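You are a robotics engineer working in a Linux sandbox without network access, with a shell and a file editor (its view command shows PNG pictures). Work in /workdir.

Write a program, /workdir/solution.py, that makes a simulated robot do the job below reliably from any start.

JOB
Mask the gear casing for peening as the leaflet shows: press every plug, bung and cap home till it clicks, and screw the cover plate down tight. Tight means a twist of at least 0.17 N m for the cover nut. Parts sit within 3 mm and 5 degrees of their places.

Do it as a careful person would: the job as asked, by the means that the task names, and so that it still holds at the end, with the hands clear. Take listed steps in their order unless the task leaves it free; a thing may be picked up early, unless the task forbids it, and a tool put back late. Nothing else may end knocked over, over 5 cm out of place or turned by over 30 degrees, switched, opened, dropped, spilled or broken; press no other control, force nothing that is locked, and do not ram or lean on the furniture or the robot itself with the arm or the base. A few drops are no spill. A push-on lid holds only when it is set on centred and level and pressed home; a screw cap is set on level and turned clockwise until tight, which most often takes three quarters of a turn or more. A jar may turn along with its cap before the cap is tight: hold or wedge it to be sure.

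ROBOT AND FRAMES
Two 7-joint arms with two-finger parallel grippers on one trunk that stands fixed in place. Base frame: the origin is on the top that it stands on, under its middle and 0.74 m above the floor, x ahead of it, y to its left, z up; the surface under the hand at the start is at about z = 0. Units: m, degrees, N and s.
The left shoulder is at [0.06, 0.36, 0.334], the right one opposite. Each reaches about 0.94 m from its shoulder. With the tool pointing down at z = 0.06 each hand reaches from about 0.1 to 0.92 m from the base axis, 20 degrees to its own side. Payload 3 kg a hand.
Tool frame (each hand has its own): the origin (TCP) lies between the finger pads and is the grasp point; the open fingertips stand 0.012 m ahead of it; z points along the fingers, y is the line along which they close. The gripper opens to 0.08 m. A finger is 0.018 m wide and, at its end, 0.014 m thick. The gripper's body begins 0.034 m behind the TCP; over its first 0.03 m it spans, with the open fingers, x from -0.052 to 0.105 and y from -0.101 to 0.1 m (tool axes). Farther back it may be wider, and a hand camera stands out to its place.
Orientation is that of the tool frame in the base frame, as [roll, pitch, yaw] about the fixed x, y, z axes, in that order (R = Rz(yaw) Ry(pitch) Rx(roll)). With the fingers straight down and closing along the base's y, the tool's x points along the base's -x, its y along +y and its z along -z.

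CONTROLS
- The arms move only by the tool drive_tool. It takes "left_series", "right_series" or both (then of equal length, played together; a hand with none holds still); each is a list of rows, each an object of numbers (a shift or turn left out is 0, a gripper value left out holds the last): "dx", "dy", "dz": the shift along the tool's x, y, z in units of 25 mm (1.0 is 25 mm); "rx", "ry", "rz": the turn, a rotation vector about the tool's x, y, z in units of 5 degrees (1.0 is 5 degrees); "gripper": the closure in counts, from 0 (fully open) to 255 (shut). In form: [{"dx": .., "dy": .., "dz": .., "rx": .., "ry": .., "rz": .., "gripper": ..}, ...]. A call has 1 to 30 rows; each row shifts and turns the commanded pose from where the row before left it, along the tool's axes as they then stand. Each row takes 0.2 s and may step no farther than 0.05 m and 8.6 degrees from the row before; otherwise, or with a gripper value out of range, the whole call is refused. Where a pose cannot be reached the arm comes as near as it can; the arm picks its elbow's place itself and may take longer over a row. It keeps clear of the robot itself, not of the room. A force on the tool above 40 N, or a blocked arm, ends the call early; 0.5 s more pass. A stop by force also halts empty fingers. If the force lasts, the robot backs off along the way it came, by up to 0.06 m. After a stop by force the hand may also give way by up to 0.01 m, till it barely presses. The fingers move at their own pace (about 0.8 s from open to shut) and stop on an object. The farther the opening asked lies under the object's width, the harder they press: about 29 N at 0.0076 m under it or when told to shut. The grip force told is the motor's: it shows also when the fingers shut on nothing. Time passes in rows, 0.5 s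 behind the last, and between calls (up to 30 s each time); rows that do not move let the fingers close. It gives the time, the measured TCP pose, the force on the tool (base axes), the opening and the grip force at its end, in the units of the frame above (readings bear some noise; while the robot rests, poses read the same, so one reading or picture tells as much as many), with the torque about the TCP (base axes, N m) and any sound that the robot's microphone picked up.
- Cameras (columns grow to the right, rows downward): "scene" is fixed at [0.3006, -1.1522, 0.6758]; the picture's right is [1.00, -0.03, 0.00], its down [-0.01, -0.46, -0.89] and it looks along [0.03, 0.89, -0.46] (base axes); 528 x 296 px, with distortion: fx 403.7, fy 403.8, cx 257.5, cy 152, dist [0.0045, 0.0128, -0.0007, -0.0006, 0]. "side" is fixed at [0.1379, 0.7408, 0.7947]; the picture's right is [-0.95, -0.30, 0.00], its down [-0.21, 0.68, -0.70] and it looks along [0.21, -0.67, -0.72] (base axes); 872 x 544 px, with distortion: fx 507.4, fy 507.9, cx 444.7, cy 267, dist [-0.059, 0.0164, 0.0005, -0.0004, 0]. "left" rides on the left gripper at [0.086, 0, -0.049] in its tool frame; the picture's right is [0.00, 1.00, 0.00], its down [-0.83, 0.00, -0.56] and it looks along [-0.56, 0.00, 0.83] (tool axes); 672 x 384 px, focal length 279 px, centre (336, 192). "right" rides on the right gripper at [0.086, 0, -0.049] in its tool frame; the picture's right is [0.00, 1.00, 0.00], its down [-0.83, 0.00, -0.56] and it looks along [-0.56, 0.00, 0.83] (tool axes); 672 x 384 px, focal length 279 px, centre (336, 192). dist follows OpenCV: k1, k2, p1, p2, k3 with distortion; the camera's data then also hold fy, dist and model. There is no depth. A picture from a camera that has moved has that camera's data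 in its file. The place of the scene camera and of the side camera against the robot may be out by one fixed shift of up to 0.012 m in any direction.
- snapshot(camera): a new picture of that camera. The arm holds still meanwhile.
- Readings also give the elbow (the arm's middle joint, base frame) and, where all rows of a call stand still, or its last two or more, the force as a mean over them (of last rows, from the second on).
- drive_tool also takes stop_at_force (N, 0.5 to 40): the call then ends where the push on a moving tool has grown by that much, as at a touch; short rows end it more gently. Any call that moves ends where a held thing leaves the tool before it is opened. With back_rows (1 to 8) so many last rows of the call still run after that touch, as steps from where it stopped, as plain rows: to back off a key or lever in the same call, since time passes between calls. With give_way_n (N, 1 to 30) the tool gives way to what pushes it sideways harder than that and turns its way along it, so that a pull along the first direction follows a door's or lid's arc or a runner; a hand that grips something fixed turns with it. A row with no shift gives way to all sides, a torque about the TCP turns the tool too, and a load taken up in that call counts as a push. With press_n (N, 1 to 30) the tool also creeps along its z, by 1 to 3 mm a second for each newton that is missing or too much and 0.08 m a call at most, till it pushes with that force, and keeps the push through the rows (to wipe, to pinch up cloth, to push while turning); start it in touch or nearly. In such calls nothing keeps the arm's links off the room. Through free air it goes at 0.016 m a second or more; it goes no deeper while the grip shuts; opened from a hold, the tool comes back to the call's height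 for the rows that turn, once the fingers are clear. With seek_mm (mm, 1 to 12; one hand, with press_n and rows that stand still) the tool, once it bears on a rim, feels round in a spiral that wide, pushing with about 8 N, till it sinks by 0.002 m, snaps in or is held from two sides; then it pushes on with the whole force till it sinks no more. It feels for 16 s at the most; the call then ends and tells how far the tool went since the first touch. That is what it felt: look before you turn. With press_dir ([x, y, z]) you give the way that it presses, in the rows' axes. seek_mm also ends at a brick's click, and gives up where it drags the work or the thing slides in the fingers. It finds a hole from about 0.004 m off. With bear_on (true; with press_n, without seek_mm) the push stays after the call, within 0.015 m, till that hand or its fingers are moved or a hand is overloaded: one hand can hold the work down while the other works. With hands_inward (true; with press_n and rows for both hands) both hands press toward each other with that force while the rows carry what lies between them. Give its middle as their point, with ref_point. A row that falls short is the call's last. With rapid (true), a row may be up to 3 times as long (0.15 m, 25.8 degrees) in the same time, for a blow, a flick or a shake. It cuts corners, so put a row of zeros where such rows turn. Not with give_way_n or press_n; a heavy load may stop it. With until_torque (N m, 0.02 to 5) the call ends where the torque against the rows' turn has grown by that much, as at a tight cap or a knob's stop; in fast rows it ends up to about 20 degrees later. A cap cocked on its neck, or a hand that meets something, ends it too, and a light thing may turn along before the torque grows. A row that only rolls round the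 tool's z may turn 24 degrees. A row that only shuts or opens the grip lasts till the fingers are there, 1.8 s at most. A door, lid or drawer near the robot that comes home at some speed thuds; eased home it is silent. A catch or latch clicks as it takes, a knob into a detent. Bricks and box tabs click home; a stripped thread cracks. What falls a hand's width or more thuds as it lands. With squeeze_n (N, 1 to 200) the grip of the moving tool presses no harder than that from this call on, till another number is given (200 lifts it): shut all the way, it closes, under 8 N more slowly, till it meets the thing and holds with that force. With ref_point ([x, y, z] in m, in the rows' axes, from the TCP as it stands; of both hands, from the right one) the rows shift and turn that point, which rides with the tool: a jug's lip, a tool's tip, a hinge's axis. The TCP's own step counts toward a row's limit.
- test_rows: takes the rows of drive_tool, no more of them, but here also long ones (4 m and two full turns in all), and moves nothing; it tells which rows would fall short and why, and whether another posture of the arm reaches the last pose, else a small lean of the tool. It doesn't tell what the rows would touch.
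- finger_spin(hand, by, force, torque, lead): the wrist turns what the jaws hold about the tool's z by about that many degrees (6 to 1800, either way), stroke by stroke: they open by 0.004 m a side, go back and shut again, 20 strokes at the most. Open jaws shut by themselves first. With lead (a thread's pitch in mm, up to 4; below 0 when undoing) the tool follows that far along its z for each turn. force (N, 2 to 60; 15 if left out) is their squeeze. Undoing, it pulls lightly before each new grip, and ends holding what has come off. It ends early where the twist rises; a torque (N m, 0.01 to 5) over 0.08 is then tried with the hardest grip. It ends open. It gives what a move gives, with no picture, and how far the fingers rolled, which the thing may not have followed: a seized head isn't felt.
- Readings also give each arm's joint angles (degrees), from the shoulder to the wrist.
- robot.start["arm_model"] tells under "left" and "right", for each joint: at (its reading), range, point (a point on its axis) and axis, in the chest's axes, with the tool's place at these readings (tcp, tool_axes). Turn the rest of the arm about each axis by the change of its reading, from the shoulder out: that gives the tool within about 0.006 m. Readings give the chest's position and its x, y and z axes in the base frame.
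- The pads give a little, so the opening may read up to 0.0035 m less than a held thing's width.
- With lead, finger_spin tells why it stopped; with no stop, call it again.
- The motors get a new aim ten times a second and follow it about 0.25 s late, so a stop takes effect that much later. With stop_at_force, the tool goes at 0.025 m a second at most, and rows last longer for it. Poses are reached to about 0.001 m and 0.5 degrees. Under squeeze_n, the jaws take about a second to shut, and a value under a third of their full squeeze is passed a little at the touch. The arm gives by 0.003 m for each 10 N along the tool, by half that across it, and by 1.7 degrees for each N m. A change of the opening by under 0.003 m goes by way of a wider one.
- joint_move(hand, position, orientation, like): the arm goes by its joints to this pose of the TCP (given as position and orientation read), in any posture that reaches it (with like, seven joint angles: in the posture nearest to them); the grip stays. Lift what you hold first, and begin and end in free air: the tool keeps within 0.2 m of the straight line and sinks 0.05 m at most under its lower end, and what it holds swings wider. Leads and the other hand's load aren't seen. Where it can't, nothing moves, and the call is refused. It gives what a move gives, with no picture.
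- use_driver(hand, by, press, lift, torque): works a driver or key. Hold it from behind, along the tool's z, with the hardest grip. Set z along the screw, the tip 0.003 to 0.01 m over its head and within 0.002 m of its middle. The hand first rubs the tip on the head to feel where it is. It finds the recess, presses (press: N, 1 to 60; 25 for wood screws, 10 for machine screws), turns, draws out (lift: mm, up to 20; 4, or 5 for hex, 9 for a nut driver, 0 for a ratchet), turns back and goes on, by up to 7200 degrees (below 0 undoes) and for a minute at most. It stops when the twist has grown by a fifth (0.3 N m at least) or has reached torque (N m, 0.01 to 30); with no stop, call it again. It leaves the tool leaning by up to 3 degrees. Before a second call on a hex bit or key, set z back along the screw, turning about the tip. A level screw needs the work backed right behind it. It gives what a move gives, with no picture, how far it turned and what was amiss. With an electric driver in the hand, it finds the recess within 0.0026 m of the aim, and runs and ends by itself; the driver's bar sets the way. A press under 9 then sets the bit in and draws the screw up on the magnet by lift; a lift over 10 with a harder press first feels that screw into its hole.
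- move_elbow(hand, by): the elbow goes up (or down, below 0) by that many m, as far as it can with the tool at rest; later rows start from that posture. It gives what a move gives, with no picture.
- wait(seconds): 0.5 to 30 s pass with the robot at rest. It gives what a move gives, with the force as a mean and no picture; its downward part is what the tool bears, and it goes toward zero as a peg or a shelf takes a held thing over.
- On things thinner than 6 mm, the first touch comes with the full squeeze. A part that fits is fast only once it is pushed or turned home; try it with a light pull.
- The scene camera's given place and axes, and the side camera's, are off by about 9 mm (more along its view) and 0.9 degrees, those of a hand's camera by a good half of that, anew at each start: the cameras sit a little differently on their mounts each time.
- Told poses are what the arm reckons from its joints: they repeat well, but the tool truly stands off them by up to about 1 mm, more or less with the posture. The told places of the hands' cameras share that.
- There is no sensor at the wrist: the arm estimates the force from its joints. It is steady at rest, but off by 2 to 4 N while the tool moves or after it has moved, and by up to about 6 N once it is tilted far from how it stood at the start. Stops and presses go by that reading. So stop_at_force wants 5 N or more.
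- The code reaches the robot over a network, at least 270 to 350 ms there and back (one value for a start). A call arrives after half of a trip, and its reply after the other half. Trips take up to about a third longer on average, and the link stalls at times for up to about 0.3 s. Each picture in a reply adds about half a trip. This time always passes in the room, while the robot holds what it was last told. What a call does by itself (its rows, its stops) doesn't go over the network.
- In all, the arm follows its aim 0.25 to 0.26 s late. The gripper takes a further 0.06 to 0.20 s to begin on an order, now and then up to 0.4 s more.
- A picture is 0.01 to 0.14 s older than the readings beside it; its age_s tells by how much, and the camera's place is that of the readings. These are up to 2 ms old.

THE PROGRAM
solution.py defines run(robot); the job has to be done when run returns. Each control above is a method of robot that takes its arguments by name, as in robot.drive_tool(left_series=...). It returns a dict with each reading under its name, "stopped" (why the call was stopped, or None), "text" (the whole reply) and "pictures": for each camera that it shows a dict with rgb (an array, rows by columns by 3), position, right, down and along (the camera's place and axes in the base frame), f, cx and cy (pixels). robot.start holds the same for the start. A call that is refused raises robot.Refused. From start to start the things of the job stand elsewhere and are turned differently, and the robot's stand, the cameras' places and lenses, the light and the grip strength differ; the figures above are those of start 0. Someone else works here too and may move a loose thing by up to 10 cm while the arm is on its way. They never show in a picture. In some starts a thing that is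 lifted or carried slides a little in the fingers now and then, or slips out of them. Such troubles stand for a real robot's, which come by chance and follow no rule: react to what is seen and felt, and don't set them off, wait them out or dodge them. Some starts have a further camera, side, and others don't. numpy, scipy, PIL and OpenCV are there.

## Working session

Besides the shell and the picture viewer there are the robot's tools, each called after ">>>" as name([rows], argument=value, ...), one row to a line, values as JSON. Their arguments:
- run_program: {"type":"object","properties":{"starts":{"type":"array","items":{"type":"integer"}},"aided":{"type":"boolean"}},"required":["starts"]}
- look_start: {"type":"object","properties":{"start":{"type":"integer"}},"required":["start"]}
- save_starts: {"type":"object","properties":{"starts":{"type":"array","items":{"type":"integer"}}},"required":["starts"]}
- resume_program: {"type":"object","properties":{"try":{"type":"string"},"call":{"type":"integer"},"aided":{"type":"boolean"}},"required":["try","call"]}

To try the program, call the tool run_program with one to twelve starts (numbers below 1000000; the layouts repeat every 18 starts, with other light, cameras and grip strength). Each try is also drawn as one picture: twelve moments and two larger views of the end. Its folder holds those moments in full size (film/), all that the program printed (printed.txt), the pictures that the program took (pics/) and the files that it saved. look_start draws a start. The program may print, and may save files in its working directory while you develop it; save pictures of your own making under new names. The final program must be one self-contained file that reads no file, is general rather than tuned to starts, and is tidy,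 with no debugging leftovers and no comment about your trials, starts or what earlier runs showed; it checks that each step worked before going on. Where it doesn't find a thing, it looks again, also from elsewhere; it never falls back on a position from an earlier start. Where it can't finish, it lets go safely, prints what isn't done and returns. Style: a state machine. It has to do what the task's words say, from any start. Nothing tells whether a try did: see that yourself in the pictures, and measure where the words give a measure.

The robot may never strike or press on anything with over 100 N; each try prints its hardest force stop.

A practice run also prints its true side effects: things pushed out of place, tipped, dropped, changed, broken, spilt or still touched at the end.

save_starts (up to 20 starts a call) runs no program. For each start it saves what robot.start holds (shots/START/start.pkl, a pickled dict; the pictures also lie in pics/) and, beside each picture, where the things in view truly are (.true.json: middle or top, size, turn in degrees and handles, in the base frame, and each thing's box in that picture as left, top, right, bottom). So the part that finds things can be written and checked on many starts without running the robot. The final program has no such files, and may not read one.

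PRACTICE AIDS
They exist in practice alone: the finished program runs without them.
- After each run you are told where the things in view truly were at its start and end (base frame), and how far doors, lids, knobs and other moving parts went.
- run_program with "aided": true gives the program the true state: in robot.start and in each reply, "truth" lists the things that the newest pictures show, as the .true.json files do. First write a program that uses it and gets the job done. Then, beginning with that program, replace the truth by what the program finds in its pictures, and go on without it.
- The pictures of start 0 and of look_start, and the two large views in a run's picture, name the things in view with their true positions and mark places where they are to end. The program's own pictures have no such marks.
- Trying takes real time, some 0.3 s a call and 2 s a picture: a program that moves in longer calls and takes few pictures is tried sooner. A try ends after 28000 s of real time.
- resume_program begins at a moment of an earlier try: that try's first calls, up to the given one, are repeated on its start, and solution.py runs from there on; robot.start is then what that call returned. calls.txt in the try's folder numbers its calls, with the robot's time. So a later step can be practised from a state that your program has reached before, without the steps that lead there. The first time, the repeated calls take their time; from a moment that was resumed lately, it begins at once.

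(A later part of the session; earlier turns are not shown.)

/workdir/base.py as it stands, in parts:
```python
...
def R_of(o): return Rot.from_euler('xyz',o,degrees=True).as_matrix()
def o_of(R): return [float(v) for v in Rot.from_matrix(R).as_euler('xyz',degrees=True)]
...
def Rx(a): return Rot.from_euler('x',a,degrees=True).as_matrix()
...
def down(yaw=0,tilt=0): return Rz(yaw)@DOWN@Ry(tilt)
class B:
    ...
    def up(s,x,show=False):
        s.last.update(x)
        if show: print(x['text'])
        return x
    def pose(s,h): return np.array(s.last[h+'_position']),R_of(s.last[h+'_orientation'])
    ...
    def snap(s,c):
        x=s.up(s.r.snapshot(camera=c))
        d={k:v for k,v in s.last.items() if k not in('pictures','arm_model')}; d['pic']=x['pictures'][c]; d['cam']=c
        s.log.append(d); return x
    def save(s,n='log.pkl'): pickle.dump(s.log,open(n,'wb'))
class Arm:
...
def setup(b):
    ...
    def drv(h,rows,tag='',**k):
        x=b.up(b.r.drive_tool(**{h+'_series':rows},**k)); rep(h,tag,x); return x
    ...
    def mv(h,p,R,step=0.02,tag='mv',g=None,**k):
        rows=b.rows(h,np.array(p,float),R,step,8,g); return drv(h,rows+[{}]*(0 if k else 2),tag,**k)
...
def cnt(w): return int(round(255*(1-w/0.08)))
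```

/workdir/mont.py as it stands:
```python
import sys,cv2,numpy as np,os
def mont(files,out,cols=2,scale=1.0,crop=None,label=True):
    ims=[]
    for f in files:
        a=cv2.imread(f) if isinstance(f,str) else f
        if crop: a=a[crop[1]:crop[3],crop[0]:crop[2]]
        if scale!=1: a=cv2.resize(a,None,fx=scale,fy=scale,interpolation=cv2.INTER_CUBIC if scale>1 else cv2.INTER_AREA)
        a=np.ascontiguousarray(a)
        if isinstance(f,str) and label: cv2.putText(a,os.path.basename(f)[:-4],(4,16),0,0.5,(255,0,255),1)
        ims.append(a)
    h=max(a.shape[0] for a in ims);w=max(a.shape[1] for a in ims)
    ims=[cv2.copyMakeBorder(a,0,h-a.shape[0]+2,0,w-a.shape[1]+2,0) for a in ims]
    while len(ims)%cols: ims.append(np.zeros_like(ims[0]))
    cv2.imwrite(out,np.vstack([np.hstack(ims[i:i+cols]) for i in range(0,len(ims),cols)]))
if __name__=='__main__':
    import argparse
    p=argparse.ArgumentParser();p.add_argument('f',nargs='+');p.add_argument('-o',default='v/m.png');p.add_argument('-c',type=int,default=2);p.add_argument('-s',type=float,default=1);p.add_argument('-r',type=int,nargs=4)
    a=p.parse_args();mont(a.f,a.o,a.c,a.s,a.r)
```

View /workdir/v/m.png

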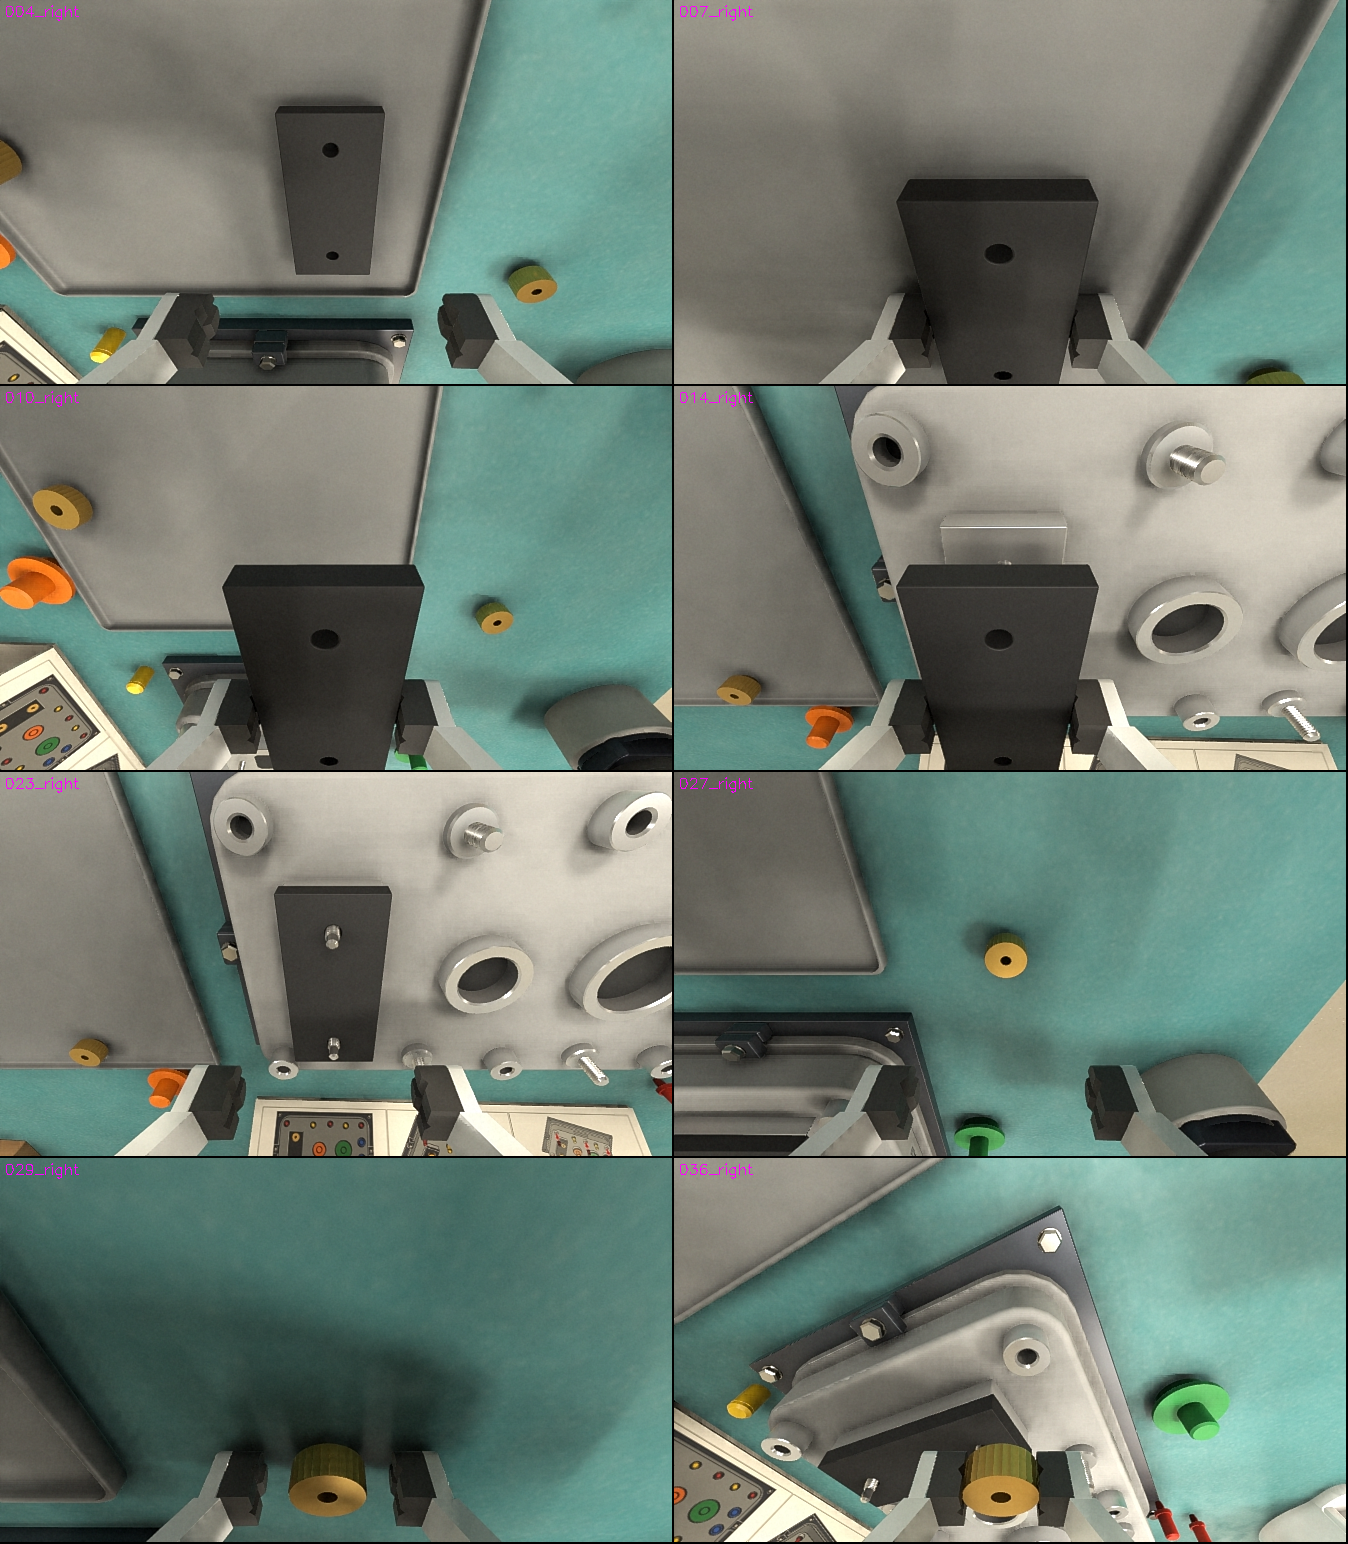

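```bash
cd /workdir; mkdir -p src; cat > src/a_geo.py <<'E'
"""Masks a gear casing for peening, in the order of the leaflet.

The two hand cameras find the casing, the parts and what stands around them.
A planner picks hand, grip and posture for each part; a state machine then
fetches it, sets it on, drives it home and checks the result.

Lengths are in metres and angles in degrees, in the robot's base frame.
"""
from dataclasses import dataclass, field

import cv2
import numpy as np
from scipy.ndimage import map_coordinates
from scipy.optimize import least_squares
from scipy.spatial import cKDTree
from scipy.spatial.transform import Rotation

# --------------------------------------------------------------- geometry

MM = 0.001
UP = np.array([0.0, 0.0, 1.0])
HANDS = ("left", "right")
TOOL_DOWN = np.diag([-1.0, 1.0, -1.0])


def turn(axis, degrees):
    """Rotation matrices about x, y or z (axis 0, 1, 2), for one angle or many."""
    angle = np.radians(np.asarray(degrees, float))
    i, j = (axis + 1) % 3, (axis + 2) % 3
    rot = np.zeros(angle.shape + (3, 3))
    rot[..., axis, axis] = 1
    rot[..., i, i] = rot[..., j, j] = np.cos(angle)
    rot[..., j, i] = np.sin(angle)
    rot[..., i, j] = -np.sin(angle)
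    return rot


def from_rotvec(vector):
    return cv2.Rodrigues(np.asarray(vector, float))[0]


def to_rotvec(rot):
    return Rotation.from_matrix(rot).as_rotvec()


def unit(vector):
    return vector / np.linalg.norm(vector, axis=-1, keepdims=True)


def angle_between(a, b):
    return float(np.degrees(np.arccos(np.clip(unit(a) @ unit(b), -1, 1))))


def wrap(degrees):
    return (degrees + 180) % 360 - 180


def heading(vector):
    return float(np.degrees(np.arctan2(vector[1], vector[0])))


def across(axis):
    """Two unit vectors at right angles to the axis and to each other."""
    x, y, z = axis
    first = unit(np.array([-y, x, 0.0]) if abs(z) < 0.7 else np.array([z, 0.0, -x]))
    a, b, c = first
    return first, np.array([y * c - z * b, z * a - x * c, x * b - y * a])


def pointing_down(yaw, tilt=0.0):
    """Tool axes with the fingers down; a positive tilt raises the camera."""
    return turn(2, yaw) @ TOOL_DOWN @ turn(1, tilt)


@dataclass
class Pose:
    p: np.ndarray
    R: np.ndarray

    def place(self, points):
        return np.asarray(points) @ self.R.T + self.p

    def local(self, points):
        return (np.asarray(points) - self.p) @ self.R

    def shifted(self, shift):
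        return Pose(self.p + shift, self.R)

    def then(self, other):
        return Pose(self.place(other.p), self.R @ other.R)

    def inverse(self):
        return Pose(-self.p @ self.R, self.R.T)


def flat_pose(x, y, yaw, z=0.0):
    return Pose(np.array([x, y, z], float), turn(2, yaw))

E
cat > src/b_arm.py <<'E'

# ------------------------------------------------------------- kinematics

UPPER_ARM, FOREARM, ELBOW_OFFSET = 0.316, 0.384, 0.0825
WRIST_TO_TCP = np.array([-0.088, 0.0, 0.207])
JOINT_AXES = (2, 1, 2, 1, 2, 1, 2)
# From each joint to the next one, with the right arm stretched upright.
JOINT_STEPS = np.array([[0, 0, 0], [0, 0, 0], [0, 0, 0], [ELBOW_OFFSET, 0, UPPER_ARM],
                        [-ELBOW_OFFSET, 0, FOREARM], [0, 0, 0], WRIST_TO_TCP])
# Balls that fill the right arm: joint (from 0) that carries it, x, y, z, radius in mm.
ARM_BALLS = np.array([
    [0, 0, 0, -165, 58], [0, 0, -10, -115, 58], [0, 0, -35, -60, 60], [0, 0, -68, 0, 62],
    [1, 0, 68, 0, 62], [1, 0, 35, 60, 60], [1, 0, 10, 115, 58], [1, 0, 0, 170, 58],
    [2, 0, 0, 220, 58], [2, 35, 28, 270, 56], [2, 82, 55, 316, 57],
    [3, 0, -55, 0, 57], [3, -45, -25, 45, 56], [3, -82, 0, 95, 58],
    [4, 0, 0, -240, 56], [4, 0, 35, -185, 46], [4, 0, 70, -130, 38], [4, 0, 82, -70, 40],
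    [4, 0, 78, 0, 53], [4, 0, 35, 0, 52],
    [5, 0, 0, 0, 52], [5, -88, 0, -35, 47], [5, -88, 0, 20, 47],
    [6, 0, 0, -130, 46], [6, 0, 50, -122, 34],
    [6, 0, 0, -88, 36], [6, 0, 38, -85, 34], [6, 0, -38, -85, 34],
    [6, 0, 75, -82, 30], [6, 0, -75, -82, 30], [6, 0, 80, -55, 24], [6, 0, -80, -55, 24],
    [6, 0, 40, -55, 24], [6, 0, -40, -55, 24], [6, 0, 0, -55, 24],
    [6, 88, 0, -52, 24], [6, 60, 0, -85, 18],
    [6, 0, 22, -20, 16], [6, 0, -22, -20, 16], [6, 0, 16, 0, 13], [6, 0, -16, 0, 13]])
BALL_JOINT = ARM_BALLS[:, 0]
BALL_RADIUS = ARM_BALLS[:, 4] * MM
# Balls that fill an arm's foot, from the point under the shoulder, and the camera mast.
FOOT_BALLS = MM * np.array([
    [0, 0, 15, 74], [0, 0, 65, 68], [0, 0, 115, 62], [-80, 0, 45, 72],
    [-35, 45, 10, 50], [-35, -45, 10, 50], [-100, 40, 10, 50], [-100, -40, 10, 50]])
MAST_BALLS = MM * np.array(
    [[0, 0, 25, 54], [45, 0, 92, 30], [0, 0, 85, 42], [-50, 0, 92, 32], [-90, 0, 92, 32]]
    + [[-0.22 * (z - 100), 0, z, 26] for z in range(130, 1000, 35)])


class Arm:
    """Forward and inverse kinematics of one arm; the left is the right one mirrored."""

    def __init__(self, hand, model, chest):
        self.side = 1.0 if hand == "left" else -1.0
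        self.mirror = np.array([1.0, -self.side, 1.0])
        self.shoulder = np.array(model["point"][0]) + chest
        self.low, self.high = np.array(model["range"]).T
        self.foot = FOOT_BALLS + np.r_[self.shoulder[:2], 0, 0]

    def _frames(self, joints):
        rot = np.broadcast_to(np.eye(3), (len(joints), 3, 3))
        at = np.zeros((len(joints), 3))
        for i, axis in enumerate(JOINT_AXES):
            if i < 6:
                at = at + rot @ JOINT_STEPS[i]
                rot = rot @ turn(axis, joints[:, i])
            else:
                at = at + rot @ WRIST_TO_TCP
                rot = rot @ turn(axis, joints[:, i])
            yield at, rot

    def tool(self, joints):
        *_, (at, rot) = self._frames(np.asarray(joints, float)[None])
        return Pose(at[0] * self.mirror + self.shoulder,
                    rot[0] * np.outer(self.mirror, self.mirror))

    def balls(self, joints):
        """Centres of the arm's balls for each row of joint angles."""
        centres = [at[:, None] + (rot @ (ARM_BALLS[BALL_JOINT == i, 1:4].T * MM)).transpose(0, 2, 1)
                   for i, (at, rot) in enumerate(self._frames(np.atleast_2d(joints)))]
        return np.concatenate(centres, axis=1) * self.mirror + self.shoulder

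    def postures(self, pose, step=3.0):
        """Postures that reach the pose, by last joint and branch, and their margin to the stops.

        The margin is negative where a posture doesn't exist.
        """
        q7 = np.tile(np.arange(self.low[6] + 2, self.high[6] - 1, step), 2)
        link6 = (pose.R * np.outer(self.mirror, self.mirror)) @ turn(2, -q7)
        wrist = (pose.p - self.shoulder) * self.mirror - link6 @ WRIST_TO_TCP
        upper, fore = JOINT_STEPS[3], JOINT_STEPS[4]
        bend = ((wrist ** 2).sum(1) - upper @ upper - fore @ fore) / (
            2 * np.linalg.norm(upper) * np.linalg.norm(fore))
        q4 = angle_between(upper, fore) + np.degrees(np.arccos(np.clip(bend, -1, 1)))
        in4 = turn(1, -q4) @ upper + fore
        x, y, z = np.einsum("nij,ni->jn", link6, wrist)
        spread = in4[:, 2] / np.hypot(x, z)
        branch = np.repeat([1, -1], len(q7) // 2)
        q6 = branch * np.arccos(np.clip(spread, -1, 1)) - np.arctan2(x, z)
        q5 = wrap(np.degrees(np.arctan2(0, in4[:, 0])
                             - np.arctan2(y, x * np.cos(q6) + z * np.sin(q6))))
        q6 = wrap(np.degrees(q6) - 70) + 70
        link3 = link6 @ turn(1, -q6) @ turn(2, -q5) @ turn(1, -q4)
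        q1 = np.degrees(np.arctan2(link3[:, 1, 2], link3[:, 0, 2]))
        q2 = np.degrees(np.arccos(np.clip(link3[:, 2, 2], -1, 1)))
        q3 = np.degrees(np.arctan2(link3[:, 2, 1], -link3[:, 2, 0]))
        joints = np.vstack([np.c_[q1, q2, q3, q4, q5, q6, q7],
                            np.c_[wrap(q1 + 180), -q2, wrap(q3 + 180), q4, q5, q6, q7]])
        margin = np.minimum(joints - self.low, self.high - joints).min(1)
        margin[np.tile((abs(bend) > 1) | (abs(spread) > 1), 2)] = -1
        return joints, margin

E
cat > t_arm.py <<'E'
exec(open('src/a_geo.py').read()+open('src/b_arm.py').read())
import pickle,time
from base import R_of
d=pickle.load(open('shots/0/start.pkl','rb'))
L3=pickle.load(open('runs/003_start0/log.pkl','rb'))
arms={h:Arm(h,d['arm_model'][h],np.array([0,0,.333])) for h in HANDS}
for e in L3[::4]:
  for h in HANDS:
    a=arms[h];q=np.array(e[h+'_joint angles']);T=a.tool(q)
    t=time.time();Q,m=a.postures(T,1);t=time.time()-t
    Qk=Q[m>0];k=abs(Qk-q).max(1).argmin()
    print(np.round((T.p-e[h+'_position'])*1000,1),round(np.degrees(np.linalg.norm(to_rotvec(T.R.T@R_of(e[h+'_orientation'])))),2),len(Qk),np.round(abs(Qk[k]-q).max(),1),max(np.linalg.norm(a.tool(x).p-T.p) for x in Qk[::7])<1e-6,round(t*1e3,1),end=' | ')
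  print()
ims=[]
for s,c in((1,'side'),(0,'scene'),(10,'side'),(9,'side')):
    d=pickle.load(open(f'shots/{s}/start.pkl','rb'));p=d['pictures'][c];im=cv2.resize(p['rgb'][...,::-1],None,fx=3,fy=3)
    Rc=np.array([p['right'],p['down'],p['along']])
    B=[MAST_BALLS]
    for h in HANDS:
        B+=[np.c_[arms[h].balls(np.array(d[h+'_joint angles']))[0],BALL_RADIUS],arms[h].foot]
    B=np.vstack(B);q=(B[:,:3]-p['position'])@Rc.T
    K=np.array([[p['f'],0,p['cx']],[0,p.get('fy',p['f']),p['cy']],[0,0,1]])
    uv=cv2.projectPoints(q,np.zeros(3),np.zeros(3),K,np.array(p.get('dist',[0]*5),float))[0][:,0]
    for u,z,r in zip(uv,q[:,2],B[:,3]):
        if z>0.3 and abs(u).max()<2000: cv2.circle(im,(int(u[0]*3),int(u[1]*3)),int(3*p['f']*r/z),(0,0,255),1,cv2.LINE_AA)
    ims.append(im)
from mont import mont
mont([ims[0][50:1000,1000:1900],ims[1][:,200:1300]],'v/m.png',scale=0.8)
E
python3 t_arm.py
```

```text
[-0.2  0.1 -1. ] 0.1 209 0.7 True 1.1 | [ 0.4 -0.4 -1.3] 0.02 167 0.5 True 0.8 | 
[-0.2 -0.1 -1. ] 0.02 209 0.7 True 0.6 | [-0.6 -0.1 -1.3] 0.05 146 1.1 True 0.6 | 
[-0.1 -0.1 -0.9] 0.02 209 0.7 True 0.6 | [ 0.1  0.2 -0.8] 0.11 128 0.3 True 0.6 | 
[-0.1 -0.1 -1. ] 0.02 209 0.7 True 0.6 | [ 0.1  0.1 -1.2] 0.04 202 0.6 True 0.6 | 
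[ 0.   0.3 -1.4] 0.03 159 2.5 True 0.6 | [ 0.3  0.1 -0.7] 0.09 202 0.6 True 0.6 | 
[ 0.3  0.2 -0.4] 0.06 196 0.2 True 0.6 | [ 0.3 -0.2 -0.7] 0.14 201 0.4 True 0.6 | 
[ 0.1 -0.4 -0.9] 0.08 195 0.0 True 0.6 | [ 0.3  0.1 -0.8] 0.07 202 0.4 True 0.6 | 
[-0.1  0.2 -1.2] 0.09 202 0.3 True 0.6 | [ 0.3  0.1 -0.8] 0.07 202 0.4 True 0.6 | 
[-0.  -0.2 -0.9] 0.13 202 0.4 True 0.6 | [ 0.  -0.1 -1.1] 0.06 228 0.0 True 0.6 | 
```

View /workdir/v/m.png

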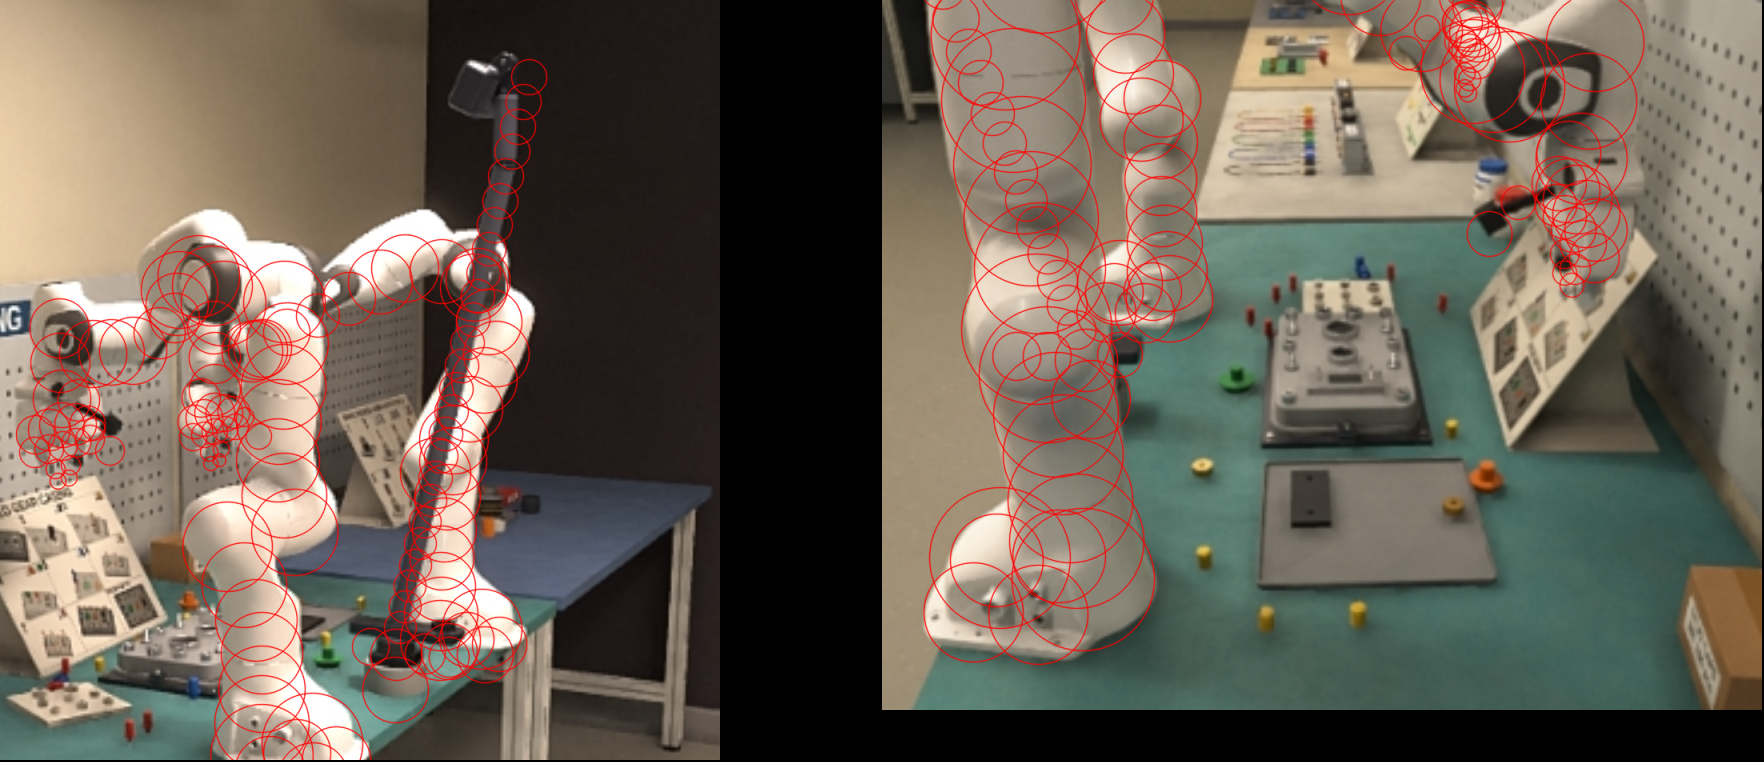

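```bash
cd /workdir; cat > exp.py <<'E'
SELF=np.where(BALL_JOINT>=4)[0]; SELF=SELF[SELF>=16]; COL=np.where(BALL_JOINT<=1)[0][:7]
def gap(a,ra,b,rb):
    return (np.linalg.norm(a[:,:,None]-b[:,None] if b.ndim==3 else a[:,:,None]-b[None,None],axis=-1)-ra[:,None]-rb[None]).min((1,2))
def setup2(b):
    setup(b)
    b.A={h:Arm2(h,b.r.start['arm_model'][h],np.array([0,0,.334])) for h in HANDS}
    def clear(h,Q):
        o='left' if h=='right' else 'right'
        B=b.A[h].balls(Q);O=b.A[o].balls(np.array(b.last[o+'_joint angles']))[0]
        own=gap(B[:,SELF],BALL_RADIUS[SELF],B[:,COL],BALL_RADIUS[COL])
        ft=gap(B[:,SELF],BALL_RADIUS[SELF],b.A[h].foot[:,:3],b.A[h].foot[:,3])
        ma=gap(B[:,8:],BALL_RADIUS[8:],MAST_BALLS[:,:3],MAST_BALLS[:,3])
        F=np.vstack([np.c_[O,BALL_RADIUS],b.A[o].foot]);ot=gap(B[:,8:],BALL_RADIUS[8:],F[:,:3],F[:,3])
        return np.c_[own,ft,ma,ot]
    b.clear=clear
    def best(h,p,R,lift=0.0):
        Q,m=b.A[h].postures(Pose(np.array(p,float),R),2)
        if lift:
            Q2,m2=b.A[h].postures(Pose(np.array(p,float)-[0,0,lift],R),2); m=np.minimum(m,m2)
        Q=Q[m>2];m=m[m>2]
        if not len(Q): return None
        c=clear(h,Q).min(1);q0=np.array(b.last[h+'_joint angles'])
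        cost=abs(Q-q0).sum(1)/400+abs(Q[:,2])/100+abs(Q[:,4])/100+np.maximum(0,15-m)/5+np.maximum(0,0.04-c)*100
        return Q[cost.argmin()]
    def jm(h,p,R,lift=0.0):
        q=best(h,p,R,lift)
        if q is None: print('no IK',p); return False
        try:
            x=b.up(b.r.joint_move(hand=h,position=[float(v) for v in p],orientation=o_of(R),like=[float(v) for v in q]))
            print('jm',h,np.round(p,3),x['stopped'],np.round(q),b.last[h+'_joint angles'],x['t']); return True
        except b.r.Refused as e: print('refused',e,np.round(q)); return False
    b.jm=jm
E
cat > mkexp.sh <<'E'
#!/bin/bash
cd /workdir; (cat src/a_geo.py; sed 's/class Arm:/class Arm2:/' src/b_arm.py; cat base.py exp.py -) > solution.py
E
chmod +x mkexp.sh; ./mkexp.sh <<'E'
def run(robot):
    b=B(robot); setup2(b); h='left'
    b.jm('right',[0.35,-0.45,0.3],down(0))
    b.jm('left',[0.40,0.45,0.3],down(0))
    for g,tilt,roll in((255,0,0),(255,20,0),(255,35,0),(255,45,0),(255,55,0),(255,65,0),(255,75,0),(255,-15,0),(255,-25,0),(255,-35,0),(255,-45,0),(255,-60,0),(255,0,15),(255,0,25),(255,0,40),(255,0,-25),(255,0,-40),(0,0,0),(0,0,15),(0,0,25),(128,0,0)):
        R=down(180 if tilt>0 else 0,tilt)@Rx(roll)
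        p=np.array([0.48,0.68,0.11])
        if not b.jm(h,p,R,0.06): continue
        rows=b.rows(h,p-[0,0,0.11],R,0.004,8,g)
        x=b.up(robot.drive_tool(left_series=rows,stop_at_force=7)); b.up(robot.wait(seconds=0.5))
        print('RES',g,tilt,roll,b.last['left_position'],b.last['left_ft_force'],b.last['left_torque'],x['stopped'])
        b.up(robot.drive_tool(left_series=b.rows(h,p,R)))
    b.jm('left',[0.40,0.45,0.3],down(0))
    def probe(h,p,R,q):
        if not b.jm(h,p,R): return
        x=b.up(robot.drive_tool(**{h+'_series':b.rows(h,np.array(q),R,0.01)}))
        print('SELF',b.last[h+'_position'],b.last[h+'_joint angles'],np.round(b.clear(h,np.array([b.last[h+'_joint angles']]))*1000),[l[60:] for l in x['text'].split('\n') if 'reach' in l])
        b.up(robot.drive_tool(**{h+'_series':b.rows(h,np.array(p),R,0.03)}))
    h='right'
    b.jm('left',[0.2,0.8,0.35],down(60))
    probe(h,[0.3,0.2,0.1],down(180),[0.12,0.33,0.1])
    probe(h,[0.3,0.2,0.1],down(90),[0.12,0.33,0.1])
    probe(h,[0.2,0.1,0.06],down(90),[0.06,0.3,0.06])
    probe(h,[0.2,0.0,0.1],down(180),[0.0,0.0,0.1])
    b.jm(h,[0.3,-0.1,0.2],down(90,0))
    probe(h,[0.3,-0.36,0.08],down(0,30),[0.1,-0.36,0.08])
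    probe(h,[0.3,-0.36,0.08],down(0,45),[0.1,-0.36,0.08])
    probe(h,[0.3,-0.36,0.08],down(90,0)@Rx(30),[0.1,-0.36,0.08])
    probe(h,[0.3,-0.36,0.08],down(90,0)@Rx(-30),[0.1,-0.36,0.08])
E
```

```text
(no output)
```

>>> run_program(starts=[0])

```text
start 0: the program ran to its end; ended at 287 s after 110 calls; force stops 7, the hardest at 60 N; side effects: none; picture: runs/005_start0/film.png
truly, at the start (base frame, m): cover plate middle [0.292, -0.215, 0.009], turned 0.0 degrees; small plug middle [0.268, 0.404, 0.017], turned -66.0 degrees; small plug middle [0.515, 0.31, 0.017], turned -19.0 degrees; small plug middle [0.24, 0.361, 0.017], turned -151.0 degrees; small plug middle [0.441, 0.446, 0.017], turned -55.0 degrees; small plug middle [0.232, 0.203, 0.027], turned -162.0 degrees; small plug middle [0.201, 0.272, 0.017], turned -108.0 degrees; wide plug middle [0.388, 0.484, 0.017], turned 171.0 degrees; wide plug middle [0.394, 0.455, 0.013], turned 74.0 degrees; large bung middle [0.191, 0.071, 0.017], turned -43.0 degrees; small bung middle [0.502, -0.188, 0.017], turned -125.0 degrees; stud cap middle [0.179, -0.321, 0.011], turned -56.0 degrees; stud cap middle [0.337, -0.414, 0.011], turned -68.0 degrees; stud cap middle [0.477, -0.073, 0.011], turned 33.0 degrees; stud cap middle [0.247, -0.417, 0.011], turned -49.0 degrees; cover nut middle [0.161, -0.149, 0.008], turned -14.0 degrees
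truly, at the end (base frame, m): cover plate middle [0.292, -0.215, 0.009], turned 0.0 degrees; small plug middle [0.268, 0.404, 0.017], turned -66.0 degrees; small plug middle [0.515, 0.31, 0.017], turned -19.0 degrees; small plug middle [0.24, 0.361, 0.017], turned -151.0 degrees; small plug middle [0.441, 0.446, 0.017], turned -55.0 degrees; small plug middle [0.232, 0.203, 0.027], turned -162.0 degrees; small plug middle [0.201, 0.272, 0.017], turned -108.0 degrees; wide plug middle [0.388, 0.484, 0.017], turned 171.0 degrees; wide plug middle [0.394, 0.455, 0.013], turned 74.0 degrees; large bung middle [0.191, 0.071, 0.017], turned -43.0 degrees; small bung middle [0.502, -0.188, 0.017], turned -125.0 degrees; stud cap middle [0.179, -0.321, 0.011], turned -56.0 degrees; stud cap middle [0.337, -0.414, 0.011], turned -68.0 degrees; stud cap middle [0.477, -0.073, 0.011], turned 33.0 degrees; stud cap middle [0.249, -0.417, 0.011], turned -48.0 degrees; cover nut middle [0.161, -0.149, 0.008], turned -14.0 degrees
, 33.3, 4.3, 107.6, -3.8, 39.0, -102.0] [[309. 452. 126.  18.]] ['ow 11 (row 11: the arm would meet the other arm; short by 0.008 m and 0.0 degrees)']
jm right [0.3 0.2 0.1] None [ 66.  30.   0. 114.  -0.  36. -23.] [65.1, 29.6, 1.7, 114.2, -1.3, 36.2, -22.3] 244.4
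SELF [0.2208, 0.2574, 0.0997] [72.1, 33.5, 3.4, 107.3, -2.9, 39.2, -12.8] [[310. 453. 124.  19.]] ['ow 11 (row 11: the arm would meet the other arm; short by 0.008 m and 0.0 degrees)']
jm right [0.2  0.1  0.06] stopped (right hand): the force on the tool passed its limit at 40 N (the readings are from after the stop); the commanded pose is now the measured one [ 73.  20.  -0. 140.   0.  19. -17.] [68.8, 23.5, 1.8, 131.6, -1.7, 24.5, -18.1] 250.7
SELF [0.2338, 0.1424, 0.0713] [70.0, 23.9, 0.9, 130.8, -2.2, 25.0, -14.5] [[250. 357. 105. 116.]] []
jm right [0.2 0.  0.1] stopped (right hand): the force on the tool passed its limit at 40 N (the readings are from after the stop); the commanded pose is now the measured one [  67.    3.    2.  159.   -0.   18. -111.] [67.6, 21.6, 2.5, 134.5, -2.7, 23.0, -25.1] 254.9
SELF [0.0551, 0.0296, 0.0946] [53.7, 5.5, 34.6, 158.1, -10.5, 17.2, -62.6] [[128. 228. -28. 173.]] ["ow 21 (row 21: the arm would meet the robot's body; short by 0.004 m and 1.0 degrees)"]
jm right [ 0.3 -0.1  0.2] None [ 47. -21.   1. 163.   0.  38. -43.] [46.1, -21.0, 1.5, 163.0, 0.5, 37.8, -43.1] 264.6
jm right [ 0.3  -0.36  0.08] None [ 99.  53. -82. 159.  57.  73. -43.] [98.2, 50.0, -81.8, 159.3, 55.1, 70.7, -41.6] 268.0
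SELF [0.2113, -0.3602, 0.0795] [117.9, 57.3, -85.6, 173.7, 65.6, 76.8, -44.7] [[ 19.  28.   5. 263.]] ["ow 10 (row 10: the arm would meet the robot's body; short by 0.006 m and 0.0 degrees)"]
jm right [ 0.3  -0.36  0.08] None [  7.  10.  -6. 154.   1.  62.  -1.] [7.3, 9.6, -7.0, 153.6, 1.4, 61.9, -1.3] 275.9
SELF [0.1844, -0.36, 0.08] [6.9, -3.3, -7.3, 173.9, -0.5, 54.4, 0.3] [[ 17.  32. 279. 511.]] ['ow 12 (row 12: joint 4 at its end (1 is at the shoulder); short by 0.005 m and 0.0 degrees)']
no IK [0.3, -0.36, 0.08]
jm right [ 0.3  -0.36  0.08] stopped (right hand): the force on the tool passed its limit at 60 N (the readings are from after the stop); the commanded pose is now the measured one [-99.  53.  82. 159. -57.  73. -47.] [-28.9, 22.4, 24.0, 156.0, -18.9, 66.3, -16.8] 283.1
SELF [0.1996, -0.3801, 0.051] [-30.6, 16.8, 26.7, 162.2, -18.9, 60.8, -25.1] [[ 84.  52. 297. 550.]] ["ow 3 (row 3: the arm would meet the robot's body; short by 0.009 m and 5.0 degrees)"]
```

```bash
cd /workdir; grep -E "RES|refused|no IK" runs/005_start0/printed.txt | cut -c1-130
```

```text
RES 255 0 0 [0.4799, 0.6799, 0.0129] [0.6, -0.3, 2.1] [0.01, -0.05, 0.0] stopped in row 27 (left hand): the force on the tool pass
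RES 255 20 0 [0.4798, 0.6799, 0.0151] [3.2, 0.4, 2.7] [0.04, 0.51, -0.02] stopped in row 26 (left hand): the force on the tool cha
RES 255 35 0 [0.4803, 0.6801, 0.0158] [2.5, 0.4, 2.6] [-0.06, 0.42, -0.04] stopped in row 26 (left hand): the force on the tool ch
RES 255 45 0 [0.4802, 0.6795, 0.0155] [1.4, -0.6, 2.6] [-0.11, 0.44, 0.05] stopped in row 26 (left hand): the force on the tool ch
RES 255 55 0 [0.4811, 0.6802, 0.0172] [2.3, 1.2, 2.5] [-0.33, 0.69, -0.12] stopped in row 25 (left hand): the force on the tool ch
RES 255 65 0 [0.4804, 0.68, 0.0282] [2.4, 0.0, 3.2] [-0.13, 0.58, 0.1] stopped in row 23 (left hand): the force on the tool change
RES 255 75 0 [0.4801, 0.6799, 0.0386] [2.8, -0.7, 2.0] [-0.12, 0.56, -0.07] stopped in row 20 (left hand): the force on the tool c
RES 255 -15 0 [0.48, 0.6799, 0.0148] [2.5, 0.1, 1.8] [0.05, 0.34, 0.01] stopped in row 26 (left hand): the force on the tool chang
RES 255 -25 0 [0.481, 0.68, 0.0155] [3.1, 0.1, 0.8] [0.12, 0.32, 0.03] stopped in row 27 (left hand): the force on the tool passed
RES 255 -35 0 [0.4809, 0.6802, 0.0157] [1.4, 0.5, 3.4] [-0.07, 0.47, 0.11] stopped in row 26 (left hand): the force on the tool ch
RES 255 -45 0 [0.4796, 0.6802, 0.0327] [1.8, -0.7, 8.6] [-0.01, 1.24, 0.16] stopped in row 21 (left hand): the force on the tool c
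RES 255 -60 0 [0.4804, 0.6805, 0.0599] [1.2, 0.9, 1.1] [-0.3, 0.36, -0.08] stopped in row 15 (left hand): the force on the tool ch
RES 255 0 15 [0.4797, 0.6798, 0.0161] [3.3, -0.4, 2.0] [0.16, 0.22, -0.01] stopped in row 26 (left hand): the force on the tool ch
RES 255 0 25 [0.4799, 0.6818, 0.0177] [1.5, 0.3, 3.7] [0.27, 0.1, 0.02] stopped in row 26 (left hand): the force on the tool chang
RES 255 0 40 [0.4802, 0.6809, 0.0221] [1.2, 0.2, 2.5] [0.59, 0.24, 0.04] stopped in row 25 (left hand): the force on the tool chan
RES 255 0 -25 [0.4799, 0.6814, 0.0174] [1.1, 0.0, -0.5] [0.13, -0.03, 0.06] stopped in row 25 (left hand): the force on the tool c
RES 255 0 -40 [0.4798, 0.6808, 0.0333] [1.9, -1.0, 1.1] [0.09, -0.14, 0.13] stopped in row 22 (left hand): the force on the tool c
RES 0 0 0 [0.4803, 0.6801, 0.0129] [3.5, -2.3, 2.6] [0.33, 0.31, -0.1] stopped in row 27 (left hand): the force on the tool change
RES 0 0 15 [0.4801, 0.6794, 0.0262] [0.2, -0.2, 3.7] [0.28, 0.03, 0.06] stopped in row 23 (left hand): the force on the tool chang
RES 0 0 25 [0.4802, 0.6807, 0.0345] [2.1, -0.6, 3.3] [0.25, 0.33, 0.09] stopped in row 21 (left hand): the force on the tool chang
RES 128 0 0 [0.4797, 0.6801, 0.0129] [1.4, 0.4, 1.6] [-0.02, 0.06, 0.17] stopped in row 27 (left hand): the force on the tool chan
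no IK [0.3, -0.36, 0.08]
```

```bash
cd /workdir; cat >> exp.py <<'E'
C=np.array([0.340,0.068,0.062])
def pick(b,h,xy,z,R,w,snap=True):
    p=np.r_[xy,z]
    b.jm(h,np.r_[xy,0.17],R); b.up(b.r.drive_tool(**{h+'_series':b.rows(h,p+[0,0,0.04],R,g=cnt(w))+[{}]}))
    if snap: b.snap(h)
    b.up(b.r.drive_tool(**{h+'_series':b.rows(h,p,R,0.01)+[{},{}]}))
    b.drv(h,[{'gripper':255}],'grip')
    b.up(b.r.drive_tool(**{h+'_series':b.rows(h,np.r_[xy,0.17],R)}))
    if snap: b.snap(h)
def over(b,h,p,R):
    p=np.array(p); b.jm(h,np.r_[p[:2],0.17],R)
    b.up(b.r.drive_tool(**{h+'_series':b.rows(h,p,R,0.02)+[{},{}]}))
    b.mv(h,p,R,tag='over')
def steps(b,h,n,dz,fmax=30):
    for i in range(n):
        x=b.drv(h,[{'dz':dz/25},{},{}],'  step')
        if b.last[h+'_ft_force'][2]>fmax or 'click' in x['text']: break
def leave(b,h,w):
    b.drv(h,[{'gripper':cnt(w)}],'open'); p,R=b.pose(h)
    b.up(b.r.drive_tool(**{h+'_series':b.rows(h,p+[0,0,0.04],R)})); b.snap(h)
    b.up(b.r.drive_tool(**{h+'_series':b.rows(h,np.r_[p[:2],0.17],R)}))
E
./mkexp.sh <<'E'
def run(robot):
    b=B(robot); setup2(b); h='right'
    b.jm('left',[0.35,0.5,0.3],down(0))
    pick(b,h,[0.292,-0.215],0.0175,down(90),0.062,False)
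    t=C+[0,-0.0925,0]; over(b,h,t+[0,0,0.04],down(0))
    b.mv(h,t+[0,0,0.01],down(0),step=0.0015,tag='plate down',stop_at_force=6)
    leave(b,h,0.06)
    pick(b,h,[0.457,-0.2475],0.018,down(90),0.04)
    t=C+[-0.033,-0.0925,0]; over(b,h,t+[0,0,0.04],down(0))
    steps(b,h,16,1,5); b.snap(h)
    for i in range(14):
        x=b.drv(h,[{'rz':3}]*4+[{}],'turn',press_n=5,until_torque=0.3)
        if x['stopped'] and 'reach' not in x['text']: break
        if i%3==2:
            b.drv(h,[{'gripper':cnt(0.034)}],'open'); b.drv(h,[{'rz':-4.5}]*8,'back'); b.drv(h,[{'gripper':255}],'shut')
    leave(b,h,0.04)
    pick(b,h,[0.502,-0.188],0.027,down(0),0.04)
    t=C+[0,-0.013,0]; over(b,h,t+[0,0,0.03],down(0)); b.snap(h)
    steps(b,h,24,1,32)
    leave(b,h,0.04)
    pick(b,h,[0.337,-0.414],0.02,down(90),0.03)
    t=C+[0.070,-0.039,0]; over(b,h,t+[0,0,0.036],down(0)); b.snap(h)
    steps(b,h,32,1,32)
    leave(b,h,0.03)
    b.jm(h,[0.35,-0.45,0.3],down(0))
    h='left'
    pick(b,h,[0.441,0.446],0.027,down(0),0.03)
    t=C+[0.072,0.128,0]; over(b,h,t+[0,0,0.03],down(0)); b.snap(h)
    steps(b,h,24,1,32)
    leave(b,h,0.03)
    b.save()
E
```

```text
(no output)
```

>>> run_program(starts=[0])

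```text
start 0: the program ran to its end; ended at 249 s after 160 calls; force stops 1, the hardest at 41 N; side effects: none; picture: runs/006_start0/film.png
truly, at the start (base frame, m): cover plate middle [0.292, -0.215, 0.009], turned 0.0 degrees; small plug middle [0.268, 0.404, 0.017], turned -66.0 degrees; small plug middle [0.515, 0.31, 0.017], turned -19.0 degrees; small plug middle [0.24, 0.361, 0.017], turned -151.0 degrees; small plug middle [0.441, 0.446, 0.017], turned -55.0 degrees; small plug middle [0.232, 0.203, 0.027], turned -162.0 degrees; small plug middle [0.201, 0.272, 0.017], turned -108.0 degrees; wide plug middle [0.388, 0.484, 0.017], turned 171.0 degrees; wide plug middle [0.394, 0.455, 0.013], turned 74.0 degrees; large bung middle [0.191, 0.071, 0.017], turned -43.0 degrees; small bung middle [0.502, -0.188, 0.017], turned -125.0 degrees; stud cap middle [0.179, -0.321, 0.011], turned -56.0 degrees; stud cap middle [0.337, -0.414, 0.011], turned -68.0 degrees; stud cap middle [0.477, -0.073, 0.011], turned 33.0 degrees; stud cap middle [0.247, -0.417, 0.011], turned -49.0 degrees; cover nut middle [0.161, -0.149, 0.008], turned -14.0 degrees
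truly, at the end (base frame, m): cover plate middle [0.341, -0.024, 0.067], turned -90.0 degrees; small plug middle [0.268, 0.404, 0.017], turned -66.0 degrees; small plug middle [0.515, 0.31, 0.017], turned -19.0 degrees; small plug middle [0.24, 0.361, 0.017], turned -151.0 degrees; small plug middle [0.412, 0.196, 0.069], turned -56.0 degrees; small plug middle [0.232, 0.203, 0.027], turned -162.0 degrees; small plug middle [0.201, 0.272, 0.017], turned -108.0 degrees; wide plug middle [0.388, 0.484, 0.017], turned 171.0 degrees; wide plug middle [0.394, 0.455, 0.013], turned 74.0 degrees; large bung middle [0.191, 0.071, 0.017], turned -43.0 degrees; small bung middle [0.34, 0.056, 0.069], turned -124.0 degrees; stud cap middle [0.179, -0.321, 0.011], turned -56.0 degrees; stud cap middle [0.41, 0.032, 0.067], turned -157.0 degrees; stud cap middle [0.477, -0.073, 0.011], turned 33.0 degrees; stud cap middle [0.247, -0.417, 0.011], turned -49.0 degrees; cover nut middle [0.161, -0.149, 0.008], turned -14.0 degrees
 29.2 ['stops so far: 1, the hardest at 41 N']
  step t 224.7 [412.1 195.9  84. ] [-179.8, 0.1, 179.6] F [-0.1, -3.9, 7.0] T [0.04, 0.09, 0.09] g 0.0118 29.2 ['stops so far: 1, the hardest at 41 N']
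  step t 226.1 [412.2 195.7  83.1] [-179.8, 0.1, 179.6] F [-0.3, -3.5, 8.2] T [0.02, 0.07, 0.12] g 0.0118 28.6 ['stops so far: 1, the hardest at 41 N']
  step t 227.5 [412.2 195.7  82.6] [-179.8, 0.1, 179.6] F [-1.0, -3.2, 9.7] T [-0.02, 0.02, 0.12] g 0.0118 28.9 ['stops so far: 1, the hardest at 41 N']
  step t 228.9 [412.1 195.8  80.7] [-179.8, 0.2, 179.6] F [-1.1, -2.5, 9.1] T [-0.06, -0.01, 0.12] g 0.0118 29.4 ['stops so far: 1, the hardest at 41 N']
  step t 230.3 [412.  195.9  79.7] [-179.8, 0.2, 179.6] F [-1.5, -2.7, 8.5] T [-0.05, -0.01, 0.13] g 0.0118 28.6 ['heard: snap', 'stops so far: 1, the hardest at 41 N']
  step t 231.8 [412.1 195.6  78.9] [-179.8, 0.2, 179.6] F [-1.5, -2.0, 8.3] T [-0.18, 0.04, 0.1] g 0.0118 29.1 ['stops so far: 1, the hardest at 41 N']
  step t 233.2 [412.1 195.6  78.4] [-179.9, 0.2, 179.6] F [-1.5, -1.4, 9.2] T [-0.18, 0.11, 0.12] g 0.0118 29.1 ['stops so far: 1, the hardest at 41 N']
  step t 234.6 [412.1 195.6  78.4] [-179.9, 0.2, 179.6] F [-2.1, -1.4, 10.7] T [-0.17, 0.1, 0.1] g 0.0115 29.0 ['stops so far: 1, the hardest at 41 N']
  step t 236.0 [412.1 195.6  78.4] [-179.9, 0.2, 179.6] F [-3.1, -1.0, 13.3] T [-0.15, 0.12, 0.1] g 0.0115 29.3 ['stops so far: 1, the hardest at 41 N']
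  step t 237.4 [412.2 195.6  78.4] [-179.9, 0.2, 179.6] F [-4.3, -0.6, 16.4] T [-0.1, 0.1, 0.09] g 0.0115 29.0 ['stops so far: 1, the hardest at 41 N']
  step t 238.8 [412.2 195.6  78.4] [-179.9, 0.2, 179.6] F [-4.9, -0.4, 19.3] T [-0.08, 0.13, 0.11] g 0.0115 29.2 ['stops so far: 1, the hardest at 41 N']
  step t 240.2 [412.2 195.5  78.4] [180.0, 0.2, 179.6] F [-5.7, 0.1, 21.9] T [-0.08, 0.14, 0.08] g 0.0115 29.5 ['stops so far: 1, the hardest at 41 N']
  step t 241.6 [412.1 195.7  78.3] [180.0, 0.2, 179.6] F [-7.0, 0.4, 24.5] T [-0.09, 0.09, 0.08] g 0.0115 28.9 ['stops so far: 1, the hardest at 41 N']
  step t 243.0 [412.1 195.7  78.3] [-179.9, 0.2, 179.6] F [-7.9, 0.9, 27.4] T [-0.1, 0.08, 0.08] g 0.0115 29.1 ['stops so far: 1, the hardest at 41 N']
  step t 244.4 [412.2 195.6  78.3] [-179.9, 0.3, 179.6] F [-9.0, 1.4, 30.0] T [-0.12, 0.07, 0.07] g 0.0118 29.2 ['stops so far: 1, the hardest at 41 N']
open t 246.0 [412.1 195.7  78.4] [-179.9, 0.3, 179.6] F [0.9, 1.3, 2.1] T [-0.19, 0.02, 0.04] g 0.0298 0.1 ['stops so far: 1, the hardest at 41 N']
```

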